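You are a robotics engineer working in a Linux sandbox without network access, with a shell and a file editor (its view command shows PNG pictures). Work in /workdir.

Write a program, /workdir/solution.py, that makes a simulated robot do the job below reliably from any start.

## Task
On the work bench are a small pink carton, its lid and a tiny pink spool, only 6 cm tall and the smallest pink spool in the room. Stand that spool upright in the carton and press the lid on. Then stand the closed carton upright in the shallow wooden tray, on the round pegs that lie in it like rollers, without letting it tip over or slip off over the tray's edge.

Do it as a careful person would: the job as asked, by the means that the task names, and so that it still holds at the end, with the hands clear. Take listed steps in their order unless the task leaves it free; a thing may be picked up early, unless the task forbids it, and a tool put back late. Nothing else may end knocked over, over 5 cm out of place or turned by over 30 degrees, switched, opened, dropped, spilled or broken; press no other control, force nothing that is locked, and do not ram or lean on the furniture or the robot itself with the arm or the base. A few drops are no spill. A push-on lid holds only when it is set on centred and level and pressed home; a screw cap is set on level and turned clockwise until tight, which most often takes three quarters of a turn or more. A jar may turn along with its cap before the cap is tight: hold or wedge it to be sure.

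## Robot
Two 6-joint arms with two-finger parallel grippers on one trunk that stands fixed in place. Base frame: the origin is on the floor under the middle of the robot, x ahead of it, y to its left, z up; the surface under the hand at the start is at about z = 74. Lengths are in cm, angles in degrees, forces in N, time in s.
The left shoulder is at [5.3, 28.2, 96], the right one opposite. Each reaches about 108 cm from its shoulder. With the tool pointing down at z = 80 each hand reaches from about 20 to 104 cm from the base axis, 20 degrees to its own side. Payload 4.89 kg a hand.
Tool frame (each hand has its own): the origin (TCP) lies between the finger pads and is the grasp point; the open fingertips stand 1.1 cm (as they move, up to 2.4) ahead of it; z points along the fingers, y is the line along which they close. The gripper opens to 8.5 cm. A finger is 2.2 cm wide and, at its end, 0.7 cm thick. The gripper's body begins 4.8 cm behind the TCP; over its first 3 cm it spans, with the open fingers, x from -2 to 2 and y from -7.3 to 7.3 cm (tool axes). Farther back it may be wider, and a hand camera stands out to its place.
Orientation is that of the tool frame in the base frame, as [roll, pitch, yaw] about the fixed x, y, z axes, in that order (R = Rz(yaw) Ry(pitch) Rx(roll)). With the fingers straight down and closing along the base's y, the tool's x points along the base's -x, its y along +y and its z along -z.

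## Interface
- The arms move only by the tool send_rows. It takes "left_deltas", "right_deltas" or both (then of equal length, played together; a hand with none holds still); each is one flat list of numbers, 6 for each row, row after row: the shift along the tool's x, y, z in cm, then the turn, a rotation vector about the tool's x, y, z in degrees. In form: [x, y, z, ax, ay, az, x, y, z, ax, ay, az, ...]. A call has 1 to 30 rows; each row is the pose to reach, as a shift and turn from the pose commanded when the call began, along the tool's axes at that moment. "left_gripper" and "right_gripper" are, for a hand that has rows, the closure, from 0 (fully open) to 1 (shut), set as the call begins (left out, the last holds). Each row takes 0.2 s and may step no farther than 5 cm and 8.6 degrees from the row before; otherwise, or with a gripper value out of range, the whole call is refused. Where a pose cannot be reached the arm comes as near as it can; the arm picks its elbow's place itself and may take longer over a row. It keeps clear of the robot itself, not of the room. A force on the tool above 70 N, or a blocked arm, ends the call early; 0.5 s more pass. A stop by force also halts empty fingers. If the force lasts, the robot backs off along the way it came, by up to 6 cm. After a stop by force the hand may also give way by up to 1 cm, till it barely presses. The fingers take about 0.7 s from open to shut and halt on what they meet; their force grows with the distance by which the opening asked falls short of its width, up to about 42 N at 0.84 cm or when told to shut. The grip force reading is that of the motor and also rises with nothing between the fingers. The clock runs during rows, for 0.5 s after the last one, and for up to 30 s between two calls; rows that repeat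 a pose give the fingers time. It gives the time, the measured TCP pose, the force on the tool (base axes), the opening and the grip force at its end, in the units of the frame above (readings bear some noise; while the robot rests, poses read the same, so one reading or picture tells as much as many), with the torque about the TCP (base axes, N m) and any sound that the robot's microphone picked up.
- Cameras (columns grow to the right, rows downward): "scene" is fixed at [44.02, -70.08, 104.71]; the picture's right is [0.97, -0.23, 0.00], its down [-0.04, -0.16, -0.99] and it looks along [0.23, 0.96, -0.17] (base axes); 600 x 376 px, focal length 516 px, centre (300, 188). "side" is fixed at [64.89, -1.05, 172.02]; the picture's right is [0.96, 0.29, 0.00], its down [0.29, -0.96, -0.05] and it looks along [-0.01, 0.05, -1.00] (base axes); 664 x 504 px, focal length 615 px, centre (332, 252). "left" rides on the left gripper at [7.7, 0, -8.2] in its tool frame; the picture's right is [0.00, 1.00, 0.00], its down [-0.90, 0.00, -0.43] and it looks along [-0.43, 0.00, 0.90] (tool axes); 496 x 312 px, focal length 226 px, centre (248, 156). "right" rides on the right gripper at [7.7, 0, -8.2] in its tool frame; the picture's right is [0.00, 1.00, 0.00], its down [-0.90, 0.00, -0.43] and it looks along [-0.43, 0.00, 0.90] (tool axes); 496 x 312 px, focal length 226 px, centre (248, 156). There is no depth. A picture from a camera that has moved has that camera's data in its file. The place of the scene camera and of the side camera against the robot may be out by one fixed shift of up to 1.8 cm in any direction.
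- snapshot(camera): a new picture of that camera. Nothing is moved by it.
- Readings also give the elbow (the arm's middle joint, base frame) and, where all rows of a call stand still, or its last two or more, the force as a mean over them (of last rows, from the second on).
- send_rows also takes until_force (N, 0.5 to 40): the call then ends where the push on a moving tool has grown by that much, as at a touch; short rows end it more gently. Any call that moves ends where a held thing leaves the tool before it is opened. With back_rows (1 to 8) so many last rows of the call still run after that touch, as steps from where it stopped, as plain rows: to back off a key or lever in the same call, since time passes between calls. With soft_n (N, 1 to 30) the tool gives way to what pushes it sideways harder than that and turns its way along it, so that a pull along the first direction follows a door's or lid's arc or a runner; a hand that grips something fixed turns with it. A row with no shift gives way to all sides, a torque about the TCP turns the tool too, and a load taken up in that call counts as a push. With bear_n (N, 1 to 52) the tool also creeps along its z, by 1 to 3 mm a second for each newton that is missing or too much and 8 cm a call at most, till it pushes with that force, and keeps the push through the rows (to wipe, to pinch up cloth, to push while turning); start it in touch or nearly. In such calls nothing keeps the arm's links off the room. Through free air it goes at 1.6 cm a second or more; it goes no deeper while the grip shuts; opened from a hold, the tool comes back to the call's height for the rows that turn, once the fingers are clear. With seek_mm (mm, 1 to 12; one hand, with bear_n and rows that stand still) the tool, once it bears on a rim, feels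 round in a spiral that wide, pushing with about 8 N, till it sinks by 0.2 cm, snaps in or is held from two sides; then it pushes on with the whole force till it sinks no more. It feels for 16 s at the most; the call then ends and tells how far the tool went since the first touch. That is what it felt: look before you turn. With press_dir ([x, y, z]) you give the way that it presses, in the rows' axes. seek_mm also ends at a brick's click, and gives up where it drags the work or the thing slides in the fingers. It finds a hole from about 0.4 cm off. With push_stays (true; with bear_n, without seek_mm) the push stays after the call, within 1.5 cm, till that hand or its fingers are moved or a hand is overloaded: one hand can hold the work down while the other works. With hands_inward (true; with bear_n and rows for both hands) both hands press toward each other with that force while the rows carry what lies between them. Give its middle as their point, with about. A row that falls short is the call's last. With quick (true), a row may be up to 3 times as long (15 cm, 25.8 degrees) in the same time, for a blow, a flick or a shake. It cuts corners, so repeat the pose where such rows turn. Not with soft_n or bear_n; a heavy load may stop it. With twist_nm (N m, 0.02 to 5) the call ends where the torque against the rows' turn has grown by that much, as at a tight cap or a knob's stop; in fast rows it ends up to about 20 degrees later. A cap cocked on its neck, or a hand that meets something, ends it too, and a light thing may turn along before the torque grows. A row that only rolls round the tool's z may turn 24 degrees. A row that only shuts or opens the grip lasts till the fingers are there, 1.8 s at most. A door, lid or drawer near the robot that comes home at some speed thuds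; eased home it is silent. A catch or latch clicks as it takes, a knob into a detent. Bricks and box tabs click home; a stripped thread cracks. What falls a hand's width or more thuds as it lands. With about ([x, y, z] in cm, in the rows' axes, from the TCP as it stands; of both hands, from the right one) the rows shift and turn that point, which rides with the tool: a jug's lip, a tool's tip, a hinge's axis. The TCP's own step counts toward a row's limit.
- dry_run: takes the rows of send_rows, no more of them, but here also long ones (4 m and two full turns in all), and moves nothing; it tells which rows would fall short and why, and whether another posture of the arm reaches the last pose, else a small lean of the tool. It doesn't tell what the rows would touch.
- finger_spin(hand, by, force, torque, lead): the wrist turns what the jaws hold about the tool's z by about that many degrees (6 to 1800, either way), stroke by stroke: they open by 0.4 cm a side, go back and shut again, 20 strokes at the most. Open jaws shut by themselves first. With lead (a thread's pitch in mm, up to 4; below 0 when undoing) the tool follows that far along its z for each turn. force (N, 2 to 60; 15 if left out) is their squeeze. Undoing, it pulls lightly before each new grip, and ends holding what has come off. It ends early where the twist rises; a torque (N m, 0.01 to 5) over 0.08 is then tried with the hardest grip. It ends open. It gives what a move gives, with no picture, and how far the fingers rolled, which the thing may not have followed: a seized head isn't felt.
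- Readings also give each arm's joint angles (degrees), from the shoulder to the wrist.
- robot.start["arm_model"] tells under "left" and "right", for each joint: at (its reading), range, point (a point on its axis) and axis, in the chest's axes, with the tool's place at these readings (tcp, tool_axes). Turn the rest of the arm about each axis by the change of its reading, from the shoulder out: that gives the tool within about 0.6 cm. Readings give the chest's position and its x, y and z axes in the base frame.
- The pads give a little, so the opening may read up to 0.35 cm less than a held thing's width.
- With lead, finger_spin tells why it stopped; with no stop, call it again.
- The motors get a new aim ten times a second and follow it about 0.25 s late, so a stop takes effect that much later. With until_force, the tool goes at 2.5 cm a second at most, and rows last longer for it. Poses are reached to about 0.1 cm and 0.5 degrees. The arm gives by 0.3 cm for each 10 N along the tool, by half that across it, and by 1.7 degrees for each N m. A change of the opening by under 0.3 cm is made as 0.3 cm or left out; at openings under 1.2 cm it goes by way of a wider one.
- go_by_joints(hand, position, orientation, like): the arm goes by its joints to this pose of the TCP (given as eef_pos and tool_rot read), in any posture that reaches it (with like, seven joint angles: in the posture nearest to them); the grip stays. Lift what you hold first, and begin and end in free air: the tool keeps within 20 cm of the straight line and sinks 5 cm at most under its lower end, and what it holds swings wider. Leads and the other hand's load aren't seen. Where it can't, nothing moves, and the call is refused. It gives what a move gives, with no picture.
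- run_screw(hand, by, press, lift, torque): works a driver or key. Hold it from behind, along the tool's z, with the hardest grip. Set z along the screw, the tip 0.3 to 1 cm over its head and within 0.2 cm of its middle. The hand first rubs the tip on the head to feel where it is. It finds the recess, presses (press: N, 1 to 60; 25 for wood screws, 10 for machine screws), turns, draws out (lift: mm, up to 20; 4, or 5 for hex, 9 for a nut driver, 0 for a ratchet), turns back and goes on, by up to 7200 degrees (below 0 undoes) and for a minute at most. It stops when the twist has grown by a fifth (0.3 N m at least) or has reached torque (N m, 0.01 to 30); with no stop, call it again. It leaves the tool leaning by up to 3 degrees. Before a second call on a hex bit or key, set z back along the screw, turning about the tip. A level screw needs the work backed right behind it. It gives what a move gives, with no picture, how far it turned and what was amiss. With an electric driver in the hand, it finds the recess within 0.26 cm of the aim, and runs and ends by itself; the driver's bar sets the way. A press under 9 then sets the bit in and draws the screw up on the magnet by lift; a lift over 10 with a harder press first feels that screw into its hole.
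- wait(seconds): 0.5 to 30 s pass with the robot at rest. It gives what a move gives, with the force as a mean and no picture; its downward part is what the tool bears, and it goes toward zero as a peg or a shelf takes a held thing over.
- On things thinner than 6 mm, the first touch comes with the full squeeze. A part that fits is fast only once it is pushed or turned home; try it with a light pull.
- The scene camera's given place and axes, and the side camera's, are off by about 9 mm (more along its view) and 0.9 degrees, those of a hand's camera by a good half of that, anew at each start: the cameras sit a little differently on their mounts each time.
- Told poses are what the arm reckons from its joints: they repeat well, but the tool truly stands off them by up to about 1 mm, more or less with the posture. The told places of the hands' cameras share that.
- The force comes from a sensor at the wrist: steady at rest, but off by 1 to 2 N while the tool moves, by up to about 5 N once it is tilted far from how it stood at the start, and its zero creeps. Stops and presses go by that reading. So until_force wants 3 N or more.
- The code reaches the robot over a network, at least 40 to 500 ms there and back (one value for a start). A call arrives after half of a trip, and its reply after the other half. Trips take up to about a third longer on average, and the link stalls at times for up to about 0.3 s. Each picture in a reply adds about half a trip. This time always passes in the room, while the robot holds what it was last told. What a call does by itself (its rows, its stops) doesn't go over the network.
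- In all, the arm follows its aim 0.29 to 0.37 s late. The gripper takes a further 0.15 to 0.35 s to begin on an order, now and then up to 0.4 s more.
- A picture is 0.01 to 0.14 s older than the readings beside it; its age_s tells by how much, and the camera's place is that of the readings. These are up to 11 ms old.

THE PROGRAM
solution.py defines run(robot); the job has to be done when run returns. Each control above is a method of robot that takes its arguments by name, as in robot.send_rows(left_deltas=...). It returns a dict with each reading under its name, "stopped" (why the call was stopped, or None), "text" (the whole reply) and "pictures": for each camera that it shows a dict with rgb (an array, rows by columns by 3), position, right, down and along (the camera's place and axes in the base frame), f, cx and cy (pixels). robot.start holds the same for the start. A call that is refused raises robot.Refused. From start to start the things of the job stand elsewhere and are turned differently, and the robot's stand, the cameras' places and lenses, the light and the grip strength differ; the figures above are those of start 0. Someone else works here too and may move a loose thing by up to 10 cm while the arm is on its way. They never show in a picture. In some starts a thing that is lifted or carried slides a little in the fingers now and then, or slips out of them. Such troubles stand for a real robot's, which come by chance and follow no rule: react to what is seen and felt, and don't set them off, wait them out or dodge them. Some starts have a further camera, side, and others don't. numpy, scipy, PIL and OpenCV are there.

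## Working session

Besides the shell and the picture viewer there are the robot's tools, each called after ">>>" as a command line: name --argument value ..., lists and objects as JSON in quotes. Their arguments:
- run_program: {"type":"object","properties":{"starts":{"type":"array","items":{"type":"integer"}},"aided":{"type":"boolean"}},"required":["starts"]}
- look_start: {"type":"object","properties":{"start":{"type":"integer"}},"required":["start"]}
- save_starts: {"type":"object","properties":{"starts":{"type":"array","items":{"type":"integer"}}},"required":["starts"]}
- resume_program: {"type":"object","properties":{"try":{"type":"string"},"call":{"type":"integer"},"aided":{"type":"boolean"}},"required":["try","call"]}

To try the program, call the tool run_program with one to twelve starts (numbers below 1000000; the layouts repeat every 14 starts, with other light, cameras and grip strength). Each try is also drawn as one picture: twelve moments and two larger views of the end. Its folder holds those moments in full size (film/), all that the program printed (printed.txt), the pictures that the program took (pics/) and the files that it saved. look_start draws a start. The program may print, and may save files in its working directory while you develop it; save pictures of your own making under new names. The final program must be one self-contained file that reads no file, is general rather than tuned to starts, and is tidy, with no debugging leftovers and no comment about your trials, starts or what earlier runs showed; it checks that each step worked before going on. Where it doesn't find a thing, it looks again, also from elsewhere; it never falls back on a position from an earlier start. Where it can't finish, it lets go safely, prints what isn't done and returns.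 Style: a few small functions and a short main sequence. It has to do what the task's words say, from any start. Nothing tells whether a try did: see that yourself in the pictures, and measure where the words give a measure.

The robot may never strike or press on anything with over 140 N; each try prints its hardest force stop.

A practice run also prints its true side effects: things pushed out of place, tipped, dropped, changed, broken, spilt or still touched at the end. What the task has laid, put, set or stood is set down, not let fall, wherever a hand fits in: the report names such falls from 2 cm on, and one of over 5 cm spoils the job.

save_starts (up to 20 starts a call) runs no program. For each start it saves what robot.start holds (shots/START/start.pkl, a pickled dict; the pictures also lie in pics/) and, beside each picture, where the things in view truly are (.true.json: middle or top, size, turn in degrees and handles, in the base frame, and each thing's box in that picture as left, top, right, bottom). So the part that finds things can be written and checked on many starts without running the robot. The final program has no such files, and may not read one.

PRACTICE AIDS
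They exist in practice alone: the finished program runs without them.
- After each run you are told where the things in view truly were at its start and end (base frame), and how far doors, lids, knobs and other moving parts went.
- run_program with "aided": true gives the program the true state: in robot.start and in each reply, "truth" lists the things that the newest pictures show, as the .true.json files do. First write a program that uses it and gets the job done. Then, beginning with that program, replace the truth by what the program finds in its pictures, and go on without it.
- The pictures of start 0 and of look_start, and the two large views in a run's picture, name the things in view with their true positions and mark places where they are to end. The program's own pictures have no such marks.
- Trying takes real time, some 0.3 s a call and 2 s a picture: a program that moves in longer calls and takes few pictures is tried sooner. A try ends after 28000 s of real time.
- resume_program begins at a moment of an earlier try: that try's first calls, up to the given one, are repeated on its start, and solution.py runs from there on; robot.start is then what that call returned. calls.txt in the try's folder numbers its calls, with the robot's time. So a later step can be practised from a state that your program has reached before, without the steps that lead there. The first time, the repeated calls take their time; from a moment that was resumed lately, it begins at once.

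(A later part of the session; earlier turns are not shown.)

>>> run_program --starts '[1001,2002,3004,4005,5006,6007,7008,8009,9010,10011,11013,12014]'

```text
start 1001: the program ran to its end; ended at 173 s after 116 calls; force stops 0; side effects: none; picture: runs/024_start1001/film.png
truly, at the start (base frame, cm): yarn spool middle [57.1, 5.5, 76.8], turned 172.0 degrees; label box top [48.9, -9.8, 74.4], turned -26.0 degrees; label box middle [48.9, -9.8, 77.4], turned -26.0 degrees; peg tray top [81.5, 17.5, 74.5], turned -90.0 degrees; start ring middle [72.8, 28.7, 74.3], turned -90.0 degrees; pencil middle [80.0, -31.5, 74.4], turned -2.0 degrees; zero key middle [79.2, 6.9, 77.5], slid to -0.0 (shut 0.0, open 0.4); spare peg middle [81.5, 20.3, 75.3], turned -90.0 degrees; spare peg middle [81.5, 17.3, 75.3], turned -90.0 degrees; spare peg middle [81.5, 14.3, 75.3], turned -90.0 degrees; peg tray middle [81.5, 17.5, 75.4], turned -90.0 degrees; count key middle [79.2, 3.5, 77.5], slid to -0.0 (shut 0.0, open 0.4); old warp slip middle [76.5, -22.5, 74.0], its own corners [[73.3, -15.9, 74.0], [72.2, -28.5, 74.0], [79.7, -29.2, 74.0], [80.8, -16.5, 74.0]], 100% lying open; end counter middle [78.0, 5.0, 75.7], turned -90.0 degrees; woven sample middle [82.7, -45.2, 74.1], its own corners [[72.1, -34.4, 74.2], [72.6, -56.1, 74.1], [92.6, -55.7, 74.1], [92.1, -34.0, 74.1]], 100% lying open; box lid middle [60.0, -13.0, 74.6], turned -90.0 degrees
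truly, at the end (base frame, cm): yarn spool middle [81.2, 16.1, 79.3], turned -11.0 degrees; label box top [81.3, 16.1, 76.4], turned 179.0 degrees; label box middle [81.3, 16.1, 79.4], turned 179.0 degrees; peg tray top [81.5, 17.5, 74.5], turned -90.0 degrees; box lid middle [81.3, 16.1, 82.4], turned 180.0 degrees; zero key middle [79.2, 6.9, 77.5], slid to -0.0 (shut 0.0, open 0.4); count key middle [79.2, 3.5, 77.5], slid to -0.0 (shut 0.0, open 0.4); spare peg middle [81.5, 14.3, 75.3], turned -90.0 degrees; end counter middle [78.0, 5.0, 75.7], turned -90.0 degrees; spare peg middle [81.5, 17.3, 75.3], turned -90.0 degrees; peg tray middle [81.5, 17.5, 75.4], turned -90.0 degrees; spare peg middle [81.5, 20.3, 75.3], turned -90.0 degrees; warp cone middle [100.0, 22.0, 82.0], turned -90.0 degrees; warp card middle [76.0, -8.0, 74.0], turned -86.0 degrees; start ring middle [72.8, 28.7, 74.3], turned -90.0 degrees; yarn cone middle [112.0, 7.5, 81.0], turned -90.0 degrees
truly, parts that move: zero key slides from 0 (shut) to 4 (open) mm: -0 at the start, -0 to -0 on the way, -0 at the end; count key slides from 0 (shut) to 4 (open) mm: -0 at the start, -0 to -0 on the way, -0 at the end; shuttle drawer slides from 0 (shut) to 300 (open) mm: 0 at the start, 0 to 0 on the way, 0 at the end; tool drawer slides from 0 (shut) to 300 (open) mm: 0 at the start, 0 to 0 on the way, 0 at the end
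Done.

start 2002: the program ran to its end; ended at 173 s after 120 calls; force stops 0; side effects: none; picture: runs/024_start2002/film.png
truly, at the start (base frame, cm): yarn spool middle [60.9, -5.3, 76.8], turned -58.0 degrees; label box top [69.3, 18.1, 74.4], turned 82.0 degrees; label box middle [69.3, 18.1, 77.4], turned 82.0 degrees; peg tray top [91.5, 17.5, 74.5], turned -90.0 degrees; start ring middle [82.8, 28.7, 74.3], turned -90.0 degrees; box lid middle [70.0, -13.0, 74.6], turned -90.0 degrees; spare peg middle [91.5, 20.3, 75.3], turned -90.0 degrees; spare peg middle [91.5, 17.3, 75.3], turned -90.0 degrees; peg tray middle [91.5, 17.5, 75.4], turned -90.0 degrees; warp yarn middle [96.9, 46.5, 74.2]; shuttle drawer middle [73.6, 30.7, 62.6], slid to 0.0 (shut 0.0, open 30.0); spare peg middle [91.5, 14.3, 75.3], turned -90.0 degrees; zero key middle [89.2, 6.9, 77.5], slid to -0.0 (shut 0.0, open 0.4); end counter middle [88.0, 5.0, 75.7], turned -90.0 degrees
truly, at the end (base frame, cm): yarn spool middle [90.1, 18.5, 79.3], turned -56.0 degrees; label box top [90.2, 18.5, 76.4], turned -180.0 degrees; label box middle [90.2, 18.5, 79.4], turned -180.0 degrees; peg tray top [91.5, 17.5, 74.5], turned -90.0 degrees; box lid middle [90.2, 18.5, 82.4], turned 1.0 degrees; zero key middle [89.2, 6.9, 77.5], slid to -0.0 (shut 0.0, open 0.4); count key middle [89.2, 3.5, 77.5], slid to -0.0 (shut 0.0, open 0.4); spare peg middle [91.5, 14.3, 75.3], turned -90.0 degrees; spare peg middle [91.5, 17.3, 75.3], turned -90.0 degrees; peg tray middle [91.5, 17.5, 75.4], turned -90.0 degrees; spare peg middle [91.5, 20.3, 75.3], turned -90.0 degrees; end counter middle [88.0, 5.0, 75.7], turned -90.0 degrees; warp cone middle [110.0, 22.0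, 82.0], turned -90.0 degrees; start ring middle [82.8, 28.7, 74.3], turned -90.0 degrees; warp card middle [86.0, -8.0, 74.0], turned -86.0 degrees; yarn cone middle [122.0, 7.5, 81.0], turned -90.0 degrees
truly, parts that move: shuttle drawer slides from 0 (shut) to 300 (open) mm: 0 at the start, 0 to 0 on the way, 0 at the end; zero key slides from 0 (shut) to 4 (open) mm: -0 at the start, -0 to -0 on the way, -0 at the end; count key slides from 0 (shut) to 4 (open) mm: -0 at the start, -0 to -0 on the way, -0 at the end; tool drawer slides from 0 (shut) to 300 (open) mm: 0 at the start, 0 to 0 on the way, 0 at the end
Done.

start 3004: the program ran to its end; ended at 222 s after 129 calls; force stops 0; side effects: none; picture: runs/024_start3004/film.png
truly, at the start (base frame, cm): yarn spool middle [64.8, 20.0, 76.8], turned -39.0 degrees; label box top [53.0, -24.2, 74.4], turned -59.0 degrees; label box middle [53.0, -24.2, 77.4], turned -59.0 degrees; peg tray top [86.5, 12.5, 74.5], turned -90.0 degrees; box lid middle [65.0, -18.0, 74.6], turned -90.0 degrees; start ring middle [77.8, 23.7, 74.3], turned -90.0 degrees; spare peg middle [86.5, 15.3, 75.3], turned -90.0 degrees; spare peg middle [86.5, 12.3, 75.3], turned -90.0 degrees; peg tray middle [86.5, 12.5, 75.4], turned -90.0 degrees; spare peg middle [86.5, 9.3, 75.3], turned -90.0 degrees; zero key middle [84.2, 1.9, 77.5], slid to -0.0 (shut 0.0, open 0.4); old warp slip middle [81.5, -27.5, 74.0], its own corners [[78.3, -20.9, 74.0], [77.2, -33.5, 74.0], [84.7, -34.2, 74.0], [85.8, -21.5, 74.0]], 100% lying open; warp card middle [81.0, -13.0, 74.0], turned -86.0 degrees; end counter middle [83.0, 0.0, 75.7], turned -90.0 degrees; shuttle drawer middle [68.6, 25.7, 62.6], slid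 to 0.0 (shut 0.0, open 30.0); count key middle [84.2, -1.5, 77.5], slid to -0.0 (shut 0.0, open 0.4)
truly, at the end (base frame, cm): yarn spool middle [86.3, 13.6, 79.3], turned 139.0 degrees; label box top [86.3, 13.6, 76.4], turned 180.0 degrees; label box middle [86.3, 13.6, 79.4], turned 180.0 degrees; peg tray top [86.5, 12.5, 74.5], turned -90.0 degrees; box lid middle [86.3, 13.6, 82.4], turned -180.0 degrees; zero key middle [84.2, 1.9, 77.5], slid to -0.0 (shut 0.0, open 0.4); count key middle [84.2, -1.5, 77.5], slid to -0.0 (shut 0.0, open 0.4); spare peg middle [86.5, 9.3, 75.3], turned -90.0 degrees; spare peg middle [86.5, 12.3, 75.3], turned -90.0 degrees; peg tray middle [86.5, 12.5, 75.4], turned -90.0 degrees; spare peg middle [86.5, 15.3, 75.3], turned -90.0 degrees; end counter middle [83.0, 0.0, 75.7], turned -90.0 degrees; warp cone middle [105.0, 17.0, 82.0], turned -90.0 degrees; start ring middle [77.8, 23.7, 74.3], turned -90.0 degrees; warp card middle [81.0, -13.0, 74.0], turned -86.0 degrees; leftover yarn middle [104.1, -18.4, 75.7]
truly, parts that move: zero key slides from 0 (shut) to 4 (open) mm: -0 at the start, -0 to -0 on the way, -0 at the end; shuttle drawer slides from 0 (shut) to 300 (open) mm: 0 at the start, 0 to 0 on the way, 0 at the end; count key slides from 0 (shut) to 4 (open) mm: -0 at the start, -0 to -0 on the way, -0 at the end; tool drawer slides from 0 (shut) to 300 (open) mm: 0 at the start, 0 to 0 on the way, 0 at the end
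Done.

start 4005: the program ran to its end; ended at 192 s after 118 calls; force stops 0; side effects: none; picture: runs/024_start4005/film.png
truly, at the start (base frame, cm): yarn spool middle [62.6, 4.2, 76.8], turned -17.0 degrees; label box top [48.8, -16.3, 74.4], turned 165.0 degrees; label box middle [48.8, -16.3, 77.4], turned 165.0 degrees; peg tray top [81.5, 17.5, 74.5], turned -90.0 degrees; pencil middle [80.0, -31.5, 74.4], turned -2.0 degrees; old warp slip middle [76.5, -22.5, 74.0], its own corners [[73.3, -15.9, 74.0], [72.2, -28.5, 74.0], [79.7, -29.2, 74.0], [80.8, -16.5, 74.0]], 100% lying open; box lid middle [60.0, -13.0, 74.6], turned -90.0 degrees; zero key middle [79.2, 6.9, 77.5], slid to -0.0 (shut 0.0, open 0.4); count key middle [79.2, 3.5, 77.5], slid to -0.0 (shut 0.0, open 0.4); end counter middle [78.0, 5.0, 75.7], turned -90.0 degrees; start ring middle [72.8, 28.7, 74.3], turned -90.0 degrees; woven sample middle [82.7, -45.2, 74.1], its own corners [[72.1, -34.4, 74.2], [72.6, -56.1, 74.1], [92.6, -55.7, 74.1], [92.1, -34.0, 74.1]], 100% lying open; spare peg middle [81.5, 14.3, 75.3], turned -90.0 degrees; spare peg middle [81.5, 17.3, 75.3], turned -90.0 degrees; warp card middle [76.0, -8.0, 74.0], turned -86.0 degrees; peg tray middle [81.5, 17.5, 75.4], turned -90.0 degrees
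truly, at the end (base frame, cm): yarn spool middle [81.4, 18.4, 79.3], turned -17.0 degrees; label box top [81.4, 18.5, 76.4], turned 179.0 degrees; label box middle [81.4, 18.5, 79.4], turned 179.0 degrees; peg tray top [81.5, 17.5, 74.5], turned -90.0 degrees; box lid middle [81.4, 18.5, 82.4], turned 180.0 degrees; zero key middle [79.2, 6.9, 77.5], slid to -0.0 (shut 0.0, open 0.4); count key middle [79.2, 3.5, 77.5], slid to -0.0 (shut 0.0, open 0.4); spare peg middle [81.5, 14.3, 75.3], turned -90.0 degrees; spare peg middle [81.5, 17.3, 75.3], turned -90.0 degrees; peg tray middle [81.5, 17.5, 75.4], turned -90.0 degrees; spare peg middle [81.5, 20.3, 75.3], turned -90.0 degrees; end counter middle [78.0, 5.0, 75.7], turned -90.0 degrees; warp cone middle [100.0, 22.0, 82.0], turned -90.0 degrees; start ring middle [72.8, 28.7, 74.3], turned -90.0 degrees; warp card middle [76.0, -8.0, 74.0], turned -86.0 degrees; yarn cone middle [112.0, 7.5, 81.0], turned -90.0 degrees
truly, parts that move: zero key slides from 0 (shut) to 4 (open) mm: -0 at the start, -0 to -0 on the way, -0 at the end; count key slides from 0 (shut) to 4 (open) mm: -0 at the start, -0 to -0 on the way, -0 at the end; tool drawer slides from 0 (shut) to 300 (open) mm: 0 at the start, 0 to 0 on the way, 0 at the end
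Done.

start 5006: the program ran to its end; ended at 206 s after 127 calls; force stops 0; side effects: none; picture: runs/024_start5006/film.png
truly, at the start (base frame, cm): yarn spool middle [64.8, 20.0, 76.8], turned -39.0 degrees; label box top [53.0, -24.2, 74.4], turned -59.0 degrees; label box middle [53.0, -24.2, 77.4], turned -59.0 degrees; peg tray top [86.5, 12.5, 74.5], turned -90.0 degrees; box lid middle [65.0, -18.0, 74.6], turned -90.0 degrees; old warp slip middle [81.5, -27.5, 74.0], its own corners [[78.3, -20.9, 74.0], [77.2, -33.5, 74.0], [84.7, -34.2, 74.0], [85.8, -21.5, 74.0]], 100% lying open; start ring middle [77.8, 23.7, 74.3], turned -90.0 degrees; warp card middle [81.0, -13.0, 74.0], turned -86.0 degrees; pencil middle [85.0, -36.5, 74.4], turned -2.0 degrees; zero key middle [84.2, 1.9, 77.5], slid to -0.0 (shut 0.0, open 0.4); spare peg middle [86.5, 15.3, 75.3], turned -90.0 degrees; end counter middle [83.0, 0.0, 75.7], turned -90.0 degrees; spare peg middle [86.5, 12.3, 75.3], turned -90.0 degrees; peg tray middle [86.5, 12.5, 75.4], turned -90.0 degrees; tool drawer middle [68.6, -41.8, 62.6], slid to 0.0 (shut 0.0, open 30.0); count key middle [84.2, -1.5, 77.5], slid to -0.0 (shut 0.0, open 0.4)
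truly, at the end (base frame, cm): yarn spool middle [86.3, 13.8, 79.3], turned 145.0 degrees; label box top [86.3, 13.7, 76.4], turned -180.0 degrees; label box middle [86.3, 13.7, 79.4], turned -180.0 degrees; peg tray top [86.5, 12.5, 74.5], turned -90.0 degrees; box lid middle [86.3, 13.7, 82.4], turned -180.0 degrees; zero key middle [84.2, 1.9, 77.5], slid to -0.0 (shut 0.0, open 0.4); count key middle [84.2, -1.5, 77.5], slid to -0.0 (shut 0.0, open 0.4); spare peg middle [86.5, 9.3, 75.3], turned -90.0 degrees; spare peg middle [86.5, 12.3, 75.3], turned -90.0 degrees; peg tray middle [86.5, 12.5, 75.4], turned -90.0 degrees; spare peg middle [86.5, 15.3, 75.3], turned -90.0 degrees; end counter middle [83.0, 0.0, 75.7], turned -90.0 degrees; warp cone middle [105.0, 17.0, 82.0], turned -90.0 degrees; start ring middle [77.8, 23.7, 74.3], turned -90.0 degrees; warp card middle [81.0, -13.0, 74.0], turned -86.0 degrees; yarn cone middle [117.0, 2.5, 81.0], turned -90.0 degrees
truly, parts that move: zero key slides from 0 (shut) to 4 (open) mm: -0 at the start, -0 to -0 on the way, -0 at the end; tool drawer slides from 0 (shut) to 300 (open) mm: 0 at the start, 0 to 0 on the way, 0 at the end; count key slides from 0 (shut) to 4 (open) mm: -0 at the start, -0 to -0 on the way, -0 at the end; shuttle drawer slides from 0 (shut) to 300 (open) mm: 0 at the start, 0 to 0 on the way, 0 at the end
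Done.

start 6007: the program ran to its end; ended at 195 s after 126 calls; force stops 0; side effects: none; picture: runs/024_start6007/film.png
truly, at the start (base frame, cm): yarn spool middle [62.6, 4.2, 76.8], turned -17.0 degrees; label box top [48.8, -16.3, 74.4], turned 165.0 degrees; label box middle [48.8, -16.3, 77.4], turned 165.0 degrees; peg tray top [81.5, 17.5, 74.5], turned -90.0 degrees; box lid middle [60.0, -13.0, 74.6], turned -90.0 degrees; old warp slip middle [76.5, -22.5, 74.0], its own corners [[73.3, -15.9, 74.0], [72.2, -28.5, 74.0], [79.7, -29.2, 74.0], [80.8, -16.5, 74.0]], 100% lying open; pencil middle [80.0, -31.5, 74.4], turned -2.0 degrees; zero key middle [79.2, 6.9, 77.5], slid to -0.0 (shut 0.0, open 0.4); start ring middle [72.8, 28.7, 74.3], turned -90.0 degrees; count key middle [79.2, 3.5, 77.5], slid to -0.0 (shut 0.0, open 0.4); end counter middle [78.0, 5.0, 75.7], turned -90.0 degrees; warp card middle [76.0, -8.0, 74.0], turned -86.0 degrees; spare peg middle [81.5, 14.3, 75.3], turned -90.0 degrees; spare peg middle [81.5, 17.3, 75.3], turned -90.0 degrees; spare peg middle [81.5, 20.3, 75.3], turned -90.0 degrees; peg tray middle [81.5, 17.5, 75.4], turned -90.0 degrees
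truly, at the end (base frame, cm): yarn spool middle [81.4, 18.5, 79.3], turned -20.0 degrees; label box top [81.3, 18.5, 76.4], turned -180.0 degrees; label box middle [81.3, 18.5, 79.4], turned -180.0 degrees; peg tray top [81.5, 17.5, 74.5], turned -90.0 degrees; box lid middle [81.3, 18.5, 82.4], turned -180.0 degrees; zero key middle [79.2, 6.9, 77.5], slid to -0.0 (shut 0.0, open 0.4); count key middle [79.2, 3.5, 77.5], slid to -0.0 (shut 0.0, open 0.4); spare peg middle [81.5, 14.3, 75.3], turned -90.0 degrees; spare peg middle [81.5, 17.3, 75.3], turned -90.0 degrees; peg tray middle [81.5, 17.5, 75.4], turned -90.0 degrees; spare peg middle [81.5, 20.3, 75.3], turned -90.0 degrees; end counter middle [78.0, 5.0, 75.7], turned -90.0 degrees; warp cone middle [100.0, 22.0, 82.0], turned -90.0 degrees; start ring middle [72.8, 28.7, 74.3], turned -90.0 degrees; warp card middle [76.0, -8.0, 74.0], turned -86.0 degrees; yarn cone middle [112.0, 7.5, 81.0], turned -90.0 degrees
truly, parts that move: zero key slides from 0 (shut) to 4 (open) mm: -0 at the start, -0 to -0 on the way, -0 at the end; count key slides from 0 (shut) to 4 (open) mm: -0 at the start, -0 to -0 on the way, -0 at the end; tool drawer slides from 0 (shut) to 300 (open) mm: 0 at the start, 0 to 0 on the way, 0 at the end; shuttle drawer slides from 0 (shut) to 300 (open) mm: 0 at the start, 0 to 0 on the way, 0 at the end
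Done.

start 7008: the program ran to its end; ended at 170 s after 118 calls; force stops 0; side effects: none; picture: runs/024_start7008/film.png
truly, at the start (base frame, cm): yarn spool middle [64.8, 20.0, 76.8], turned -39.0 degrees; label box top [53.0, -24.2, 74.4], turned -59.0 degrees; label box middle [53.0, -24.2, 77.4], turned -59.0 degrees; peg tray top [86.5, 12.5, 74.5], turned -90.0 degrees; start ring middle [77.8, 23.7, 74.3], turned -90.0 degrees; box lid middle [65.0, -18.0, 74.6], turned -90.0 degrees; zero key middle [84.2, 1.9, 77.5], slid to -0.0 (shut 0.0, open 0.4); spare peg middle [86.5, 15.3, 75.3], turned -90.0 degrees; end counter middle [83.0, 0.0, 75.7], turned -90.0 degrees; spare peg middle [86.5, 12.3, 75.3], turned -90.0 degrees; shuttle drawer middle [68.6, 25.7, 62.6], slid to 0.0 (shut 0.0, open 30.0); peg tray middle [86.5, 12.5, 75.4], turned -90.0 degrees; spare peg middle [86.5, 9.3, 75.3], turned -90.0 degrees; count key middle [84.2, -1.5, 77.5], slid to -0.0 (shut 0.0, open 0.4); old warp slip middle [81.5, -27.5, 74.0], its own corners [[78.3, -20.9, 74.0], [77.2, -33.5, 74.0], [84.7, -34.2, 74.0], [85.8, -21.5, 74.0]], 100% lying open; pencil middle [85.0, -36.5, 74.4], turned -2.0 degrees
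truly, at the end (base frame, cm): yarn spool middle [86.4, 13.5, 79.3], turned 133.0 degrees; label box top [86.4, 13.6, 76.4], turned 179.0 degrees; label box middle [86.4, 13.6, 79.4], turned 179.0 degrees; peg tray top [86.5, 12.5, 74.5], turned -90.0 degrees; box lid middle [86.4, 13.6, 82.4], turned 180.0 degrees; zero key middle [84.2, 1.9, 77.5], slid to -0.0 (shut 0.0, open 0.4); count key middle [84.2, -1.5, 77.5], slid to -0.0 (shut 0.0, open 0.4); spare peg middle [86.5, 9.3, 75.3], turned -90.0 degrees; spare peg middle [86.5, 12.3, 75.3], turned -90.0 degrees; peg tray middle [86.5, 12.5, 75.4], turned -90.0 degrees; spare peg middle [86.5, 15.3, 75.3], turned -90.0 degrees; end counter middle [83.0, 0.0, 75.7], turned -90.0 degrees; warp cone middle [105.0, 17.0, 82.0], turned -90.0 degrees; start ring middle [77.8, 23.7, 74.3], turned -90.0 degrees; warp card middle [81.0, -13.0, 74.0], turned -86.0 degrees; yarn cone middle [117.0, 2.5, 81.0], turned -90.0 degrees
truly, parts that move: zero key slides from 0 (shut) to 4 (open) mm: -0 at the start, -0 to -0 on the way, -0 at the end; shuttle drawer slides from 0 (shut) to 300 (open) mm: 0 at the start, 0 to 0 on the way, 0 at the end; count key slides from 0 (shut) to 4 (open) mm: -0 at the start, -0 to -0 on the way, -0 at the end; tool drawer slides from 0 (shut) to 300 (open) mm: 0 at the start, 0 to 0 on the way, 0 at the end
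Done.

start 8009: the program ran to its end; ended at 195 s after 115 calls; force stops 0; side effects: none; picture: runs/024_start8009/film.png
truly, at the start (base frame, cm): yarn spool middle [62.6, 4.2, 76.8], turned -17.0 degrees; label box top [48.8, -16.3, 74.4], turned 165.0 degrees; label box middle [48.8, -16.3, 77.4], turned 165.0 degrees; peg tray top [81.5, 17.5, 74.5], turned -90.0 degrees; woven sample middle [82.7, -45.2, 74.1], its own corners [[72.1, -34.4, 74.2], [72.6, -56.1, 74.1], [92.6, -55.7, 74.1], [92.1, -34.0, 74.1]], 100% lying open; pencil middle [80.0, -31.5, 74.4], turned -2.0 degrees; old warp slip middle [76.5, -22.5, 74.0], its own corners [[73.3, -15.9, 74.0], [72.2, -28.5, 74.0], [79.7, -29.2, 74.0], [80.8, -16.5, 74.0]], 100% lying open; yarn scale tare button middle [98.4, -51.5, 75.9], slid to -0.0 (shut 0.0, open 0.2); zero key middle [79.2, 6.9, 77.5], slid to -0.0 (shut 0.0, open 0.4); box lid middle [60.0, -13.0, 74.6], turned -90.0 degrees; start ring middle [72.8, 28.7, 74.3], turned -90.0 degrees; count key middle [79.2, 3.5, 77.5], slid to -0.0 (shut 0.0, open 0.4); end counter middle [78.0, 5.0, 75.7], turned -90.0 degrees; spare peg middle [81.5, 14.3, 75.3], turned -90.0 degrees; spare peg middle [81.5, 17.3, 75.3], turned -90.0 degrees; spare peg middle [81.5, 20.3, 75.3], turned -90.0 degrees
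truly, at the end (base frame, cm): yarn spool middle [81.4, 18.5, 79.3], turned -18.0 degrees; label box top [81.3, 18.5, 76.4], turned 180.0 degrees; label box middle [81.3, 18.5, 79.4], turned 180.0 degrees; peg tray top [81.5, 17.5, 74.5], turned -90.0 degrees; box lid middle [81.3, 18.5, 82.4], turned 180.0 degrees; zero key middle [79.2, 6.9, 77.5], slid to -0.0 (shut 0.0, open 0.4); count key middle [79.2, 3.5, 77.5], slid to -0.0 (shut 0.0, open 0.4); spare peg middle [81.5, 14.3, 75.3], turned -90.0 degrees; spare peg middle [81.5, 17.3, 75.3], turned -90.0 degrees; peg tray middle [81.5, 17.5, 75.4], turned -90.0 degrees; spare peg middle [81.5, 20.3, 75.3], turned -90.0 degrees; end counter middle [78.0, 5.0, 75.7], turned -90.0 degrees; warp cone middle [100.0, 22.0, 82.0], turned -90.0 degrees; start ring middle [72.8, 28.7, 74.3], turned -90.0 degrees; warp card middle [76.0, -8.0, 74.0], turned -86.0 degrees; yarn cone middle [112.0, 7.5, 81.0], turned -90.0 degrees
truly, parts that move: yarn scale tare button slides from 0 (shut) to 2 (open) mm: -0 at the start, -0 to -0 on the way, -0 at the end; zero key slides from 0 (shut) to 4 (open) mm: -0 at the start, -0 to -0 on the way, -0 at the end; count key slides from 0 (shut) to 4 (open) mm: -0 at the start, -0 to -0 on the way, -0 at the end; tool drawer slides from 0 (shut) to 300 (open) mm: 0 at the start, 0 to 0 on the way, 0 at the end
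Done.

start 9010: the program ran to its end; ended at 165 s after 115 calls; force stops 0; side effects: none; picture: runs/024_start9010/film.png
truly, at the start (base frame, cm): yarn spool middle [64.8, 20.0, 76.8], turned -39.0 degrees; label box top [53.0, -24.2, 74.4], turned -59.0 degrees; label box middle [53.0, -24.2, 77.4], turned -59.0 degrees; peg tray top [86.5, 12.5, 74.5], turned -90.0 degrees; box lid middle [65.0, -18.0, 74.6], turned -90.0 degrees; start ring middle [77.8, 23.7, 74.3], turned -90.0 degrees; old warp slip middle [81.5, -27.5, 74.0], its own corners [[78.3, -20.9, 74.0], [77.2, -33.5, 74.0], [84.7, -34.2, 74.0], [85.8, -21.5, 74.0]], 100% lying open; pencil middle [85.0, -36.5, 74.4], turned -2.0 degrees; zero key middle [84.2, 1.9, 77.5], slid to -0.0 (shut 0.0, open 0.4); shuttle drawer middle [68.6, 25.7, 62.6], slid to 0.0 (shut 0.0, open 30.0); spare peg middle [86.5, 15.3, 75.3], turned -90.0 degrees; spare peg middle [86.5, 12.3, 75.3], turned -90.0 degrees; peg tray middle [86.5, 12.5, 75.4], turned -90.0 degrees; end counter middle [83.0, 0.0, 75.7], turned -90.0 degrees; spare peg middle [86.5, 9.3, 75.3], turned -90.0 degrees; count key middle [84.2, -1.5, 77.5], slid to -0.0 (shut 0.0, open 0.4)
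truly, at the end (base frame, cm): yarn spool middle [86.3, 13.6, 79.3], turned 139.0 degrees; label box top [86.4, 13.6, 76.4], turned 179.0 degrees; label box middle [86.4, 13.6, 79.4], turned 179.0 degrees; peg tray top [86.5, 12.5, 74.5], turned -90.0 degrees; box lid middle [86.4, 13.6, 82.4], turned 180.0 degrees; zero key middle [84.2, 1.9, 77.5], slid to -0.0 (shut 0.0, open 0.4); count key middle [84.2, -1.5, 77.5], slid to -0.0 (shut 0.0, open 0.4); spare peg middle [86.5, 9.3, 75.3], turned -90.0 degrees; spare peg middle [86.5, 12.3, 75.3], turned -90.0 degrees; peg tray middle [86.5, 12.5, 75.4], turned -90.0 degrees; spare peg middle [86.5, 15.3, 75.3], turned -90.0 degrees; end counter middle [83.0, 0.0, 75.7], turned -90.0 degrees; warp cone middle [105.0, 17.0, 82.0], turned -90.0 degrees; start ring middle [77.8, 23.7, 74.3], turned -90.0 degrees; warp card middle [81.0, -13.0, 74.0], turned -86.0 degrees; yarn cone middle [117.0, 2.5, 81.0], turned -90.0 degrees
truly, parts that move: zero key slides from 0 (shut) to 4 (open) mm: -0 at the start, -0 to -0 on the way, -0 at the end; shuttle drawer slides from 0 (shut) to 300 (open) mm: 0 at the start, 0 to 0 on the way, 0 at the end; count key slides from 0 (shut) to 4 (open) mm: -0 at the start, -0 to -0 on the way, -0 at the end; tool drawer slides from 0 (shut) to 300 (open) mm: 0 at the start, 0 to 0 on the way, 0 at the end
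Done.

start 10011: the program ran to its end; ended at 160 s after 117 calls; force stops 0; side effects: none; picture: runs/024_start10011/film.png
truly, at the start (base frame, cm): yarn spool middle [62.6, 4.2, 76.8], turned -17.0 degrees; label box top [48.8, -16.3, 74.4], turned 165.0 degrees; label box middle [48.8, -16.3, 77.4], turned 165.0 degrees; peg tray top [81.5, 17.5, 74.5], turned -90.0 degrees; start ring middle [72.8, 28.7, 74.3], turned -90.0 degrees; pencil middle [80.0, -31.5, 74.4], turned -2.0 degrees; zero key middle [79.2, 6.9, 77.5], slid to -0.0 (shut 0.0, open 0.4); old warp slip middle [76.5, -22.5, 74.0], its own corners [[73.3, -15.9, 74.0], [72.2, -28.5, 74.0], [79.7, -29.2, 74.0], [80.8, -16.5, 74.0]], 100% lying open; end counter middle [78.0, 5.0, 75.7], turned -90.0 degrees; count key middle [79.2, 3.5, 77.5], slid to -0.0 (shut 0.0, open 0.4); spare peg middle [81.5, 17.3, 75.3], turned -90.0 degrees; spare peg middle [81.5, 14.3, 75.3], turned -90.0 degrees; spare peg middle [81.5, 20.3, 75.3], turned -90.0 degrees; peg tray middle [81.5, 17.5, 75.4], turned -90.0 degrees; box lid middle [60.0, -13.0, 74.6], turned -90.0 degrees; woven sample middle [82.7, -45.2, 74.1], its own corners [[72.1, -34.4, 74.2], [72.6, -56.1, 74.1], [92.6, -55.7, 74.1], [92.1, -34.0, 74.1]], 100% lying open
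truly, at the end (base frame, cm): yarn spool middle [81.5, 18.6, 79.3], turned -17.0 degrees; label box top [81.4, 18.5, 76.4], turned -180.0 degrees; label box middle [81.4, 18.5, 79.4], turned -180.0 degrees; peg tray top [81.5, 17.5, 74.5], turned -90.0 degrees; box lid middle [81.4, 18.5, 82.4], turned -180.0 degrees; zero key middle [79.2, 6.9, 77.5], slid to -0.0 (shut 0.0, open 0.4); count key middle [79.2, 3.5, 77.5], slid to -0.0 (shut 0.0, open 0.4); spare peg middle [81.5, 14.3, 75.3], turned -90.0 degrees; spare peg middle [81.5, 17.3, 75.3], turned -90.0 degrees; peg tray middle [81.5, 17.5, 75.4], turned -90.0 degrees; spare peg middle [81.5, 20.3, 75.3], turned -90.0 degrees; end counter middle [78.0, 5.0, 75.7], turned -90.0 degrees; warp cone middle [100.0, 22.0, 82.0], turned -90.0 degrees; start ring middle [72.8, 28.7, 74.3], turned -90.0 degrees; warp card middle [76.0, -8.0, 74.0], turned -86.0 degrees; yarn cone middle [112.0, 7.5, 81.0], turned -90.0 degrees
truly, parts that move: zero key slides from 0 (shut) to 4 (open) mm: -0 at the start, -0 to -0 on the way, -0 at the end; count key slides from 0 (shut) to 4 (open) mm: -0 at the start, -0 to -0 on the way, -0 at the end; shuttle drawer slides from 0 (shut) to 300 (open) mm: 0 at the start, 0 to 0 on the way, 0 at the end; tool drawer slides from 0 (shut) to 300 (open) mm: 0 at the start, 0 to 0 on the way, 0 at the end
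Done.

start 11013: the program ran to its end; ended at 188 s after 118 calls; force stops 0; side effects: none; picture: runs/024_start11013/film.png
truly, at the start (base frame, cm): yarn spool middle [52.7, 0.3, 76.8], turned -173.0 degrees; label box top [54.6, -7.0, 74.4], turned -76.0 degrees; label box middle [54.6, -7.0, 77.4], turned -76.0 degrees; peg tray top [86.5, 17.5, 74.5], turned -90.0 degrees; start ring middle [77.8, 28.7, 74.3], turned -90.0 degrees; spare peg middle [86.5, 20.3, 75.3], turned -90.0 degrees; spare peg middle [86.5, 17.3, 75.3], turned -90.0 degrees; peg tray middle [86.5, 17.5, 75.4], turned -90.0 degrees; box lid middle [65.0, -13.0, 74.6], turned -90.0 degrees; spare peg middle [86.5, 14.3, 75.3], turned -90.0 degrees; zero key middle [84.2, 6.9, 77.5], slid to -0.0 (shut 0.0, open 0.4); warp yarn middle [91.9, 46.5, 74.2]; shuttle drawer middle [68.6, 30.7, 62.6], slid to 0.0 (shut 0.0, open 30.0); end counter middle [83.0, 5.0, 75.7], turned -90.0 degrees; count key middle [84.2, 3.5, 77.5], slid to -0.0 (shut 0.0, open 0.4); warp cone middle [105.0, 22.0, 82.0], turned -90.0 degrees
truly, at the end (base frame, cm): yarn spool middle [86.4, 18.6, 79.3], turned 10.0 degrees; label box top [86.4, 18.6, 76.4], turned 180.0 degrees; label box middle [86.4, 18.6, 79.4], turned 180.0 degrees; peg tray top [86.5, 17.5, 74.5], turned -90.0 degrees; box lid middle [86.4, 18.6, 82.4], turned -180.0 degrees; zero key middle [84.2, 6.9, 77.5], slid to -0.0 (shut 0.0, open 0.4); count key middle [84.2, 3.5, 77.5], slid to -0.0 (shut 0.0, open 0.4); spare peg middle [86.5, 14.3, 75.3], turned -90.0 degrees; spare peg middle [86.5, 17.3, 75.3], turned -90.0 degrees; peg tray middle [86.5, 17.5, 75.4], turned -90.0 degrees; spare peg middle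 [86.5, 20.4, 75.3], turned -90.0 degrees; end counter middle [83.0, 5.0, 75.7], turned -90.0 degrees; warp cone middle [105.0, 22.0, 82.0], turned -90.0 degrees; start ring middle [77.8, 28.7, 74.3], turned -90.0 degrees; warp card middle [81.0, -8.0, 74.0], turned -86.0 degrees; leftover yarn middle [104.1, -13.4, 75.7]
truly, parts that move: zero key slides from 0 (shut) to 4 (open) mm: -0 at the start, -0 to -0 on the way, -0 at the end; shuttle drawer slides from 0 (shut) to 300 (open) mm: 0 at the start, 0 to 0 on the way, 0 at the end; count key slides from 0 (shut) to 4 (open) mm: -0 at the start, -0 to -0 on the way, -0 at the end; tool drawer slides from 0 (shut) to 300 (open) mm: 0 at the start, 0 to 0 on the way, 0 at the end
Done.

start 12014: the program ran to its end; ended at 202 s after 122 calls; force stops 0; side effects: none; picture: runs/024_start12014/film.png
truly, at the start (base frame, cm): yarn spool middle [58.6, 19.0, 76.8], turned 103.0 degrees; label box top [53.4, -12.5, 74.4], turned 169.0 degrees; label box middle [53.4, -12.5, 77.4], turned 169.0 degrees; peg tray top [86.5, 17.5, 74.5], turned -90.0 degrees; start ring middle [77.8, 28.7, 74.3], turned -90.0 degrees; box lid middle [65.0, -13.0, 74.6], turned -90.0 degrees; shuttle drawer middle [68.6, 30.7, 62.6], slid to 0.0 (shut 0.0, open 30.0); spare peg middle [86.5, 20.3, 75.3], turned -90.0 degrees; spare peg middle [86.5, 17.3, 75.3], turned -90.0 degrees; peg tray middle [86.5, 17.5, 75.4], turned -90.0 degrees; spare peg middle [86.5, 14.3, 75.3], turned -90.0 degrees; zero key middle [84.2, 6.9, 77.5], slid to -0.0 (shut 0.0, open 0.4); end counter middle [83.0, 5.0, 75.7], turned -90.0 degrees
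truly, at the end (base frame, cm): yarn spool middle [86.2, 18.7, 79.3], turned 100.0 degrees; label box top [86.4, 18.7, 76.4], turned 179.0 degrees; label box middle [86.4, 18.7, 79.4], turned 179.0 degrees; peg tray top [86.5, 17.5, 74.5], turned -90.0 degrees; box lid middle [86.4, 18.7, 82.4], turned 180.0 degrees; zero key middle [84.2, 6.9, 77.5], slid to -0.0 (shut 0.0, open 0.4); count key middle [84.2, 3.5, 77.5], slid to -0.0 (shut 0.0, open 0.4); spare peg middle [86.5, 14.3, 75.3], turned -90.0 degrees; spare peg middle [86.5, 17.3, 75.3], turned -90.0 degrees; peg tray middle [86.5, 17.5, 75.4], turned -90.0 degrees; spare peg middle [86.5, 20.4, 75.3], turned -90.0 degrees; end counter middle [83.0, 5.0, 75.7], turned -90.0 degrees; warp cone middle [105.0, 22.0, 82.0], turned -90.0 degrees; start ring middle [77.8, 28.7, 74.3], turned -90.0 degrees; warp card middle [81.0, -8.0, 74.0], turned -86.0 degrees; yarn cone middle [117.0, 7.5, 81.0], turned -90.0 degrees
truly, parts that move: shuttle drawer slides from 0 (shut) to 300 (open) mm: 0 at the start, 0 to 0 on the way, 0 at the end; zero key slides from 0 (shut) to 4 (open) mm: -0 at the start, -0 to -0 on the way, -0 at the end; count key slides from 0 (shut) to 4 (open) mm: -0 at the start, -0 to -0 on the way, -0 at the end; tool drawer slides from 0 (shut) to 300 (open) mm: 0 at the start, 0 to 0 on the way, 0 at the end
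Done.
```

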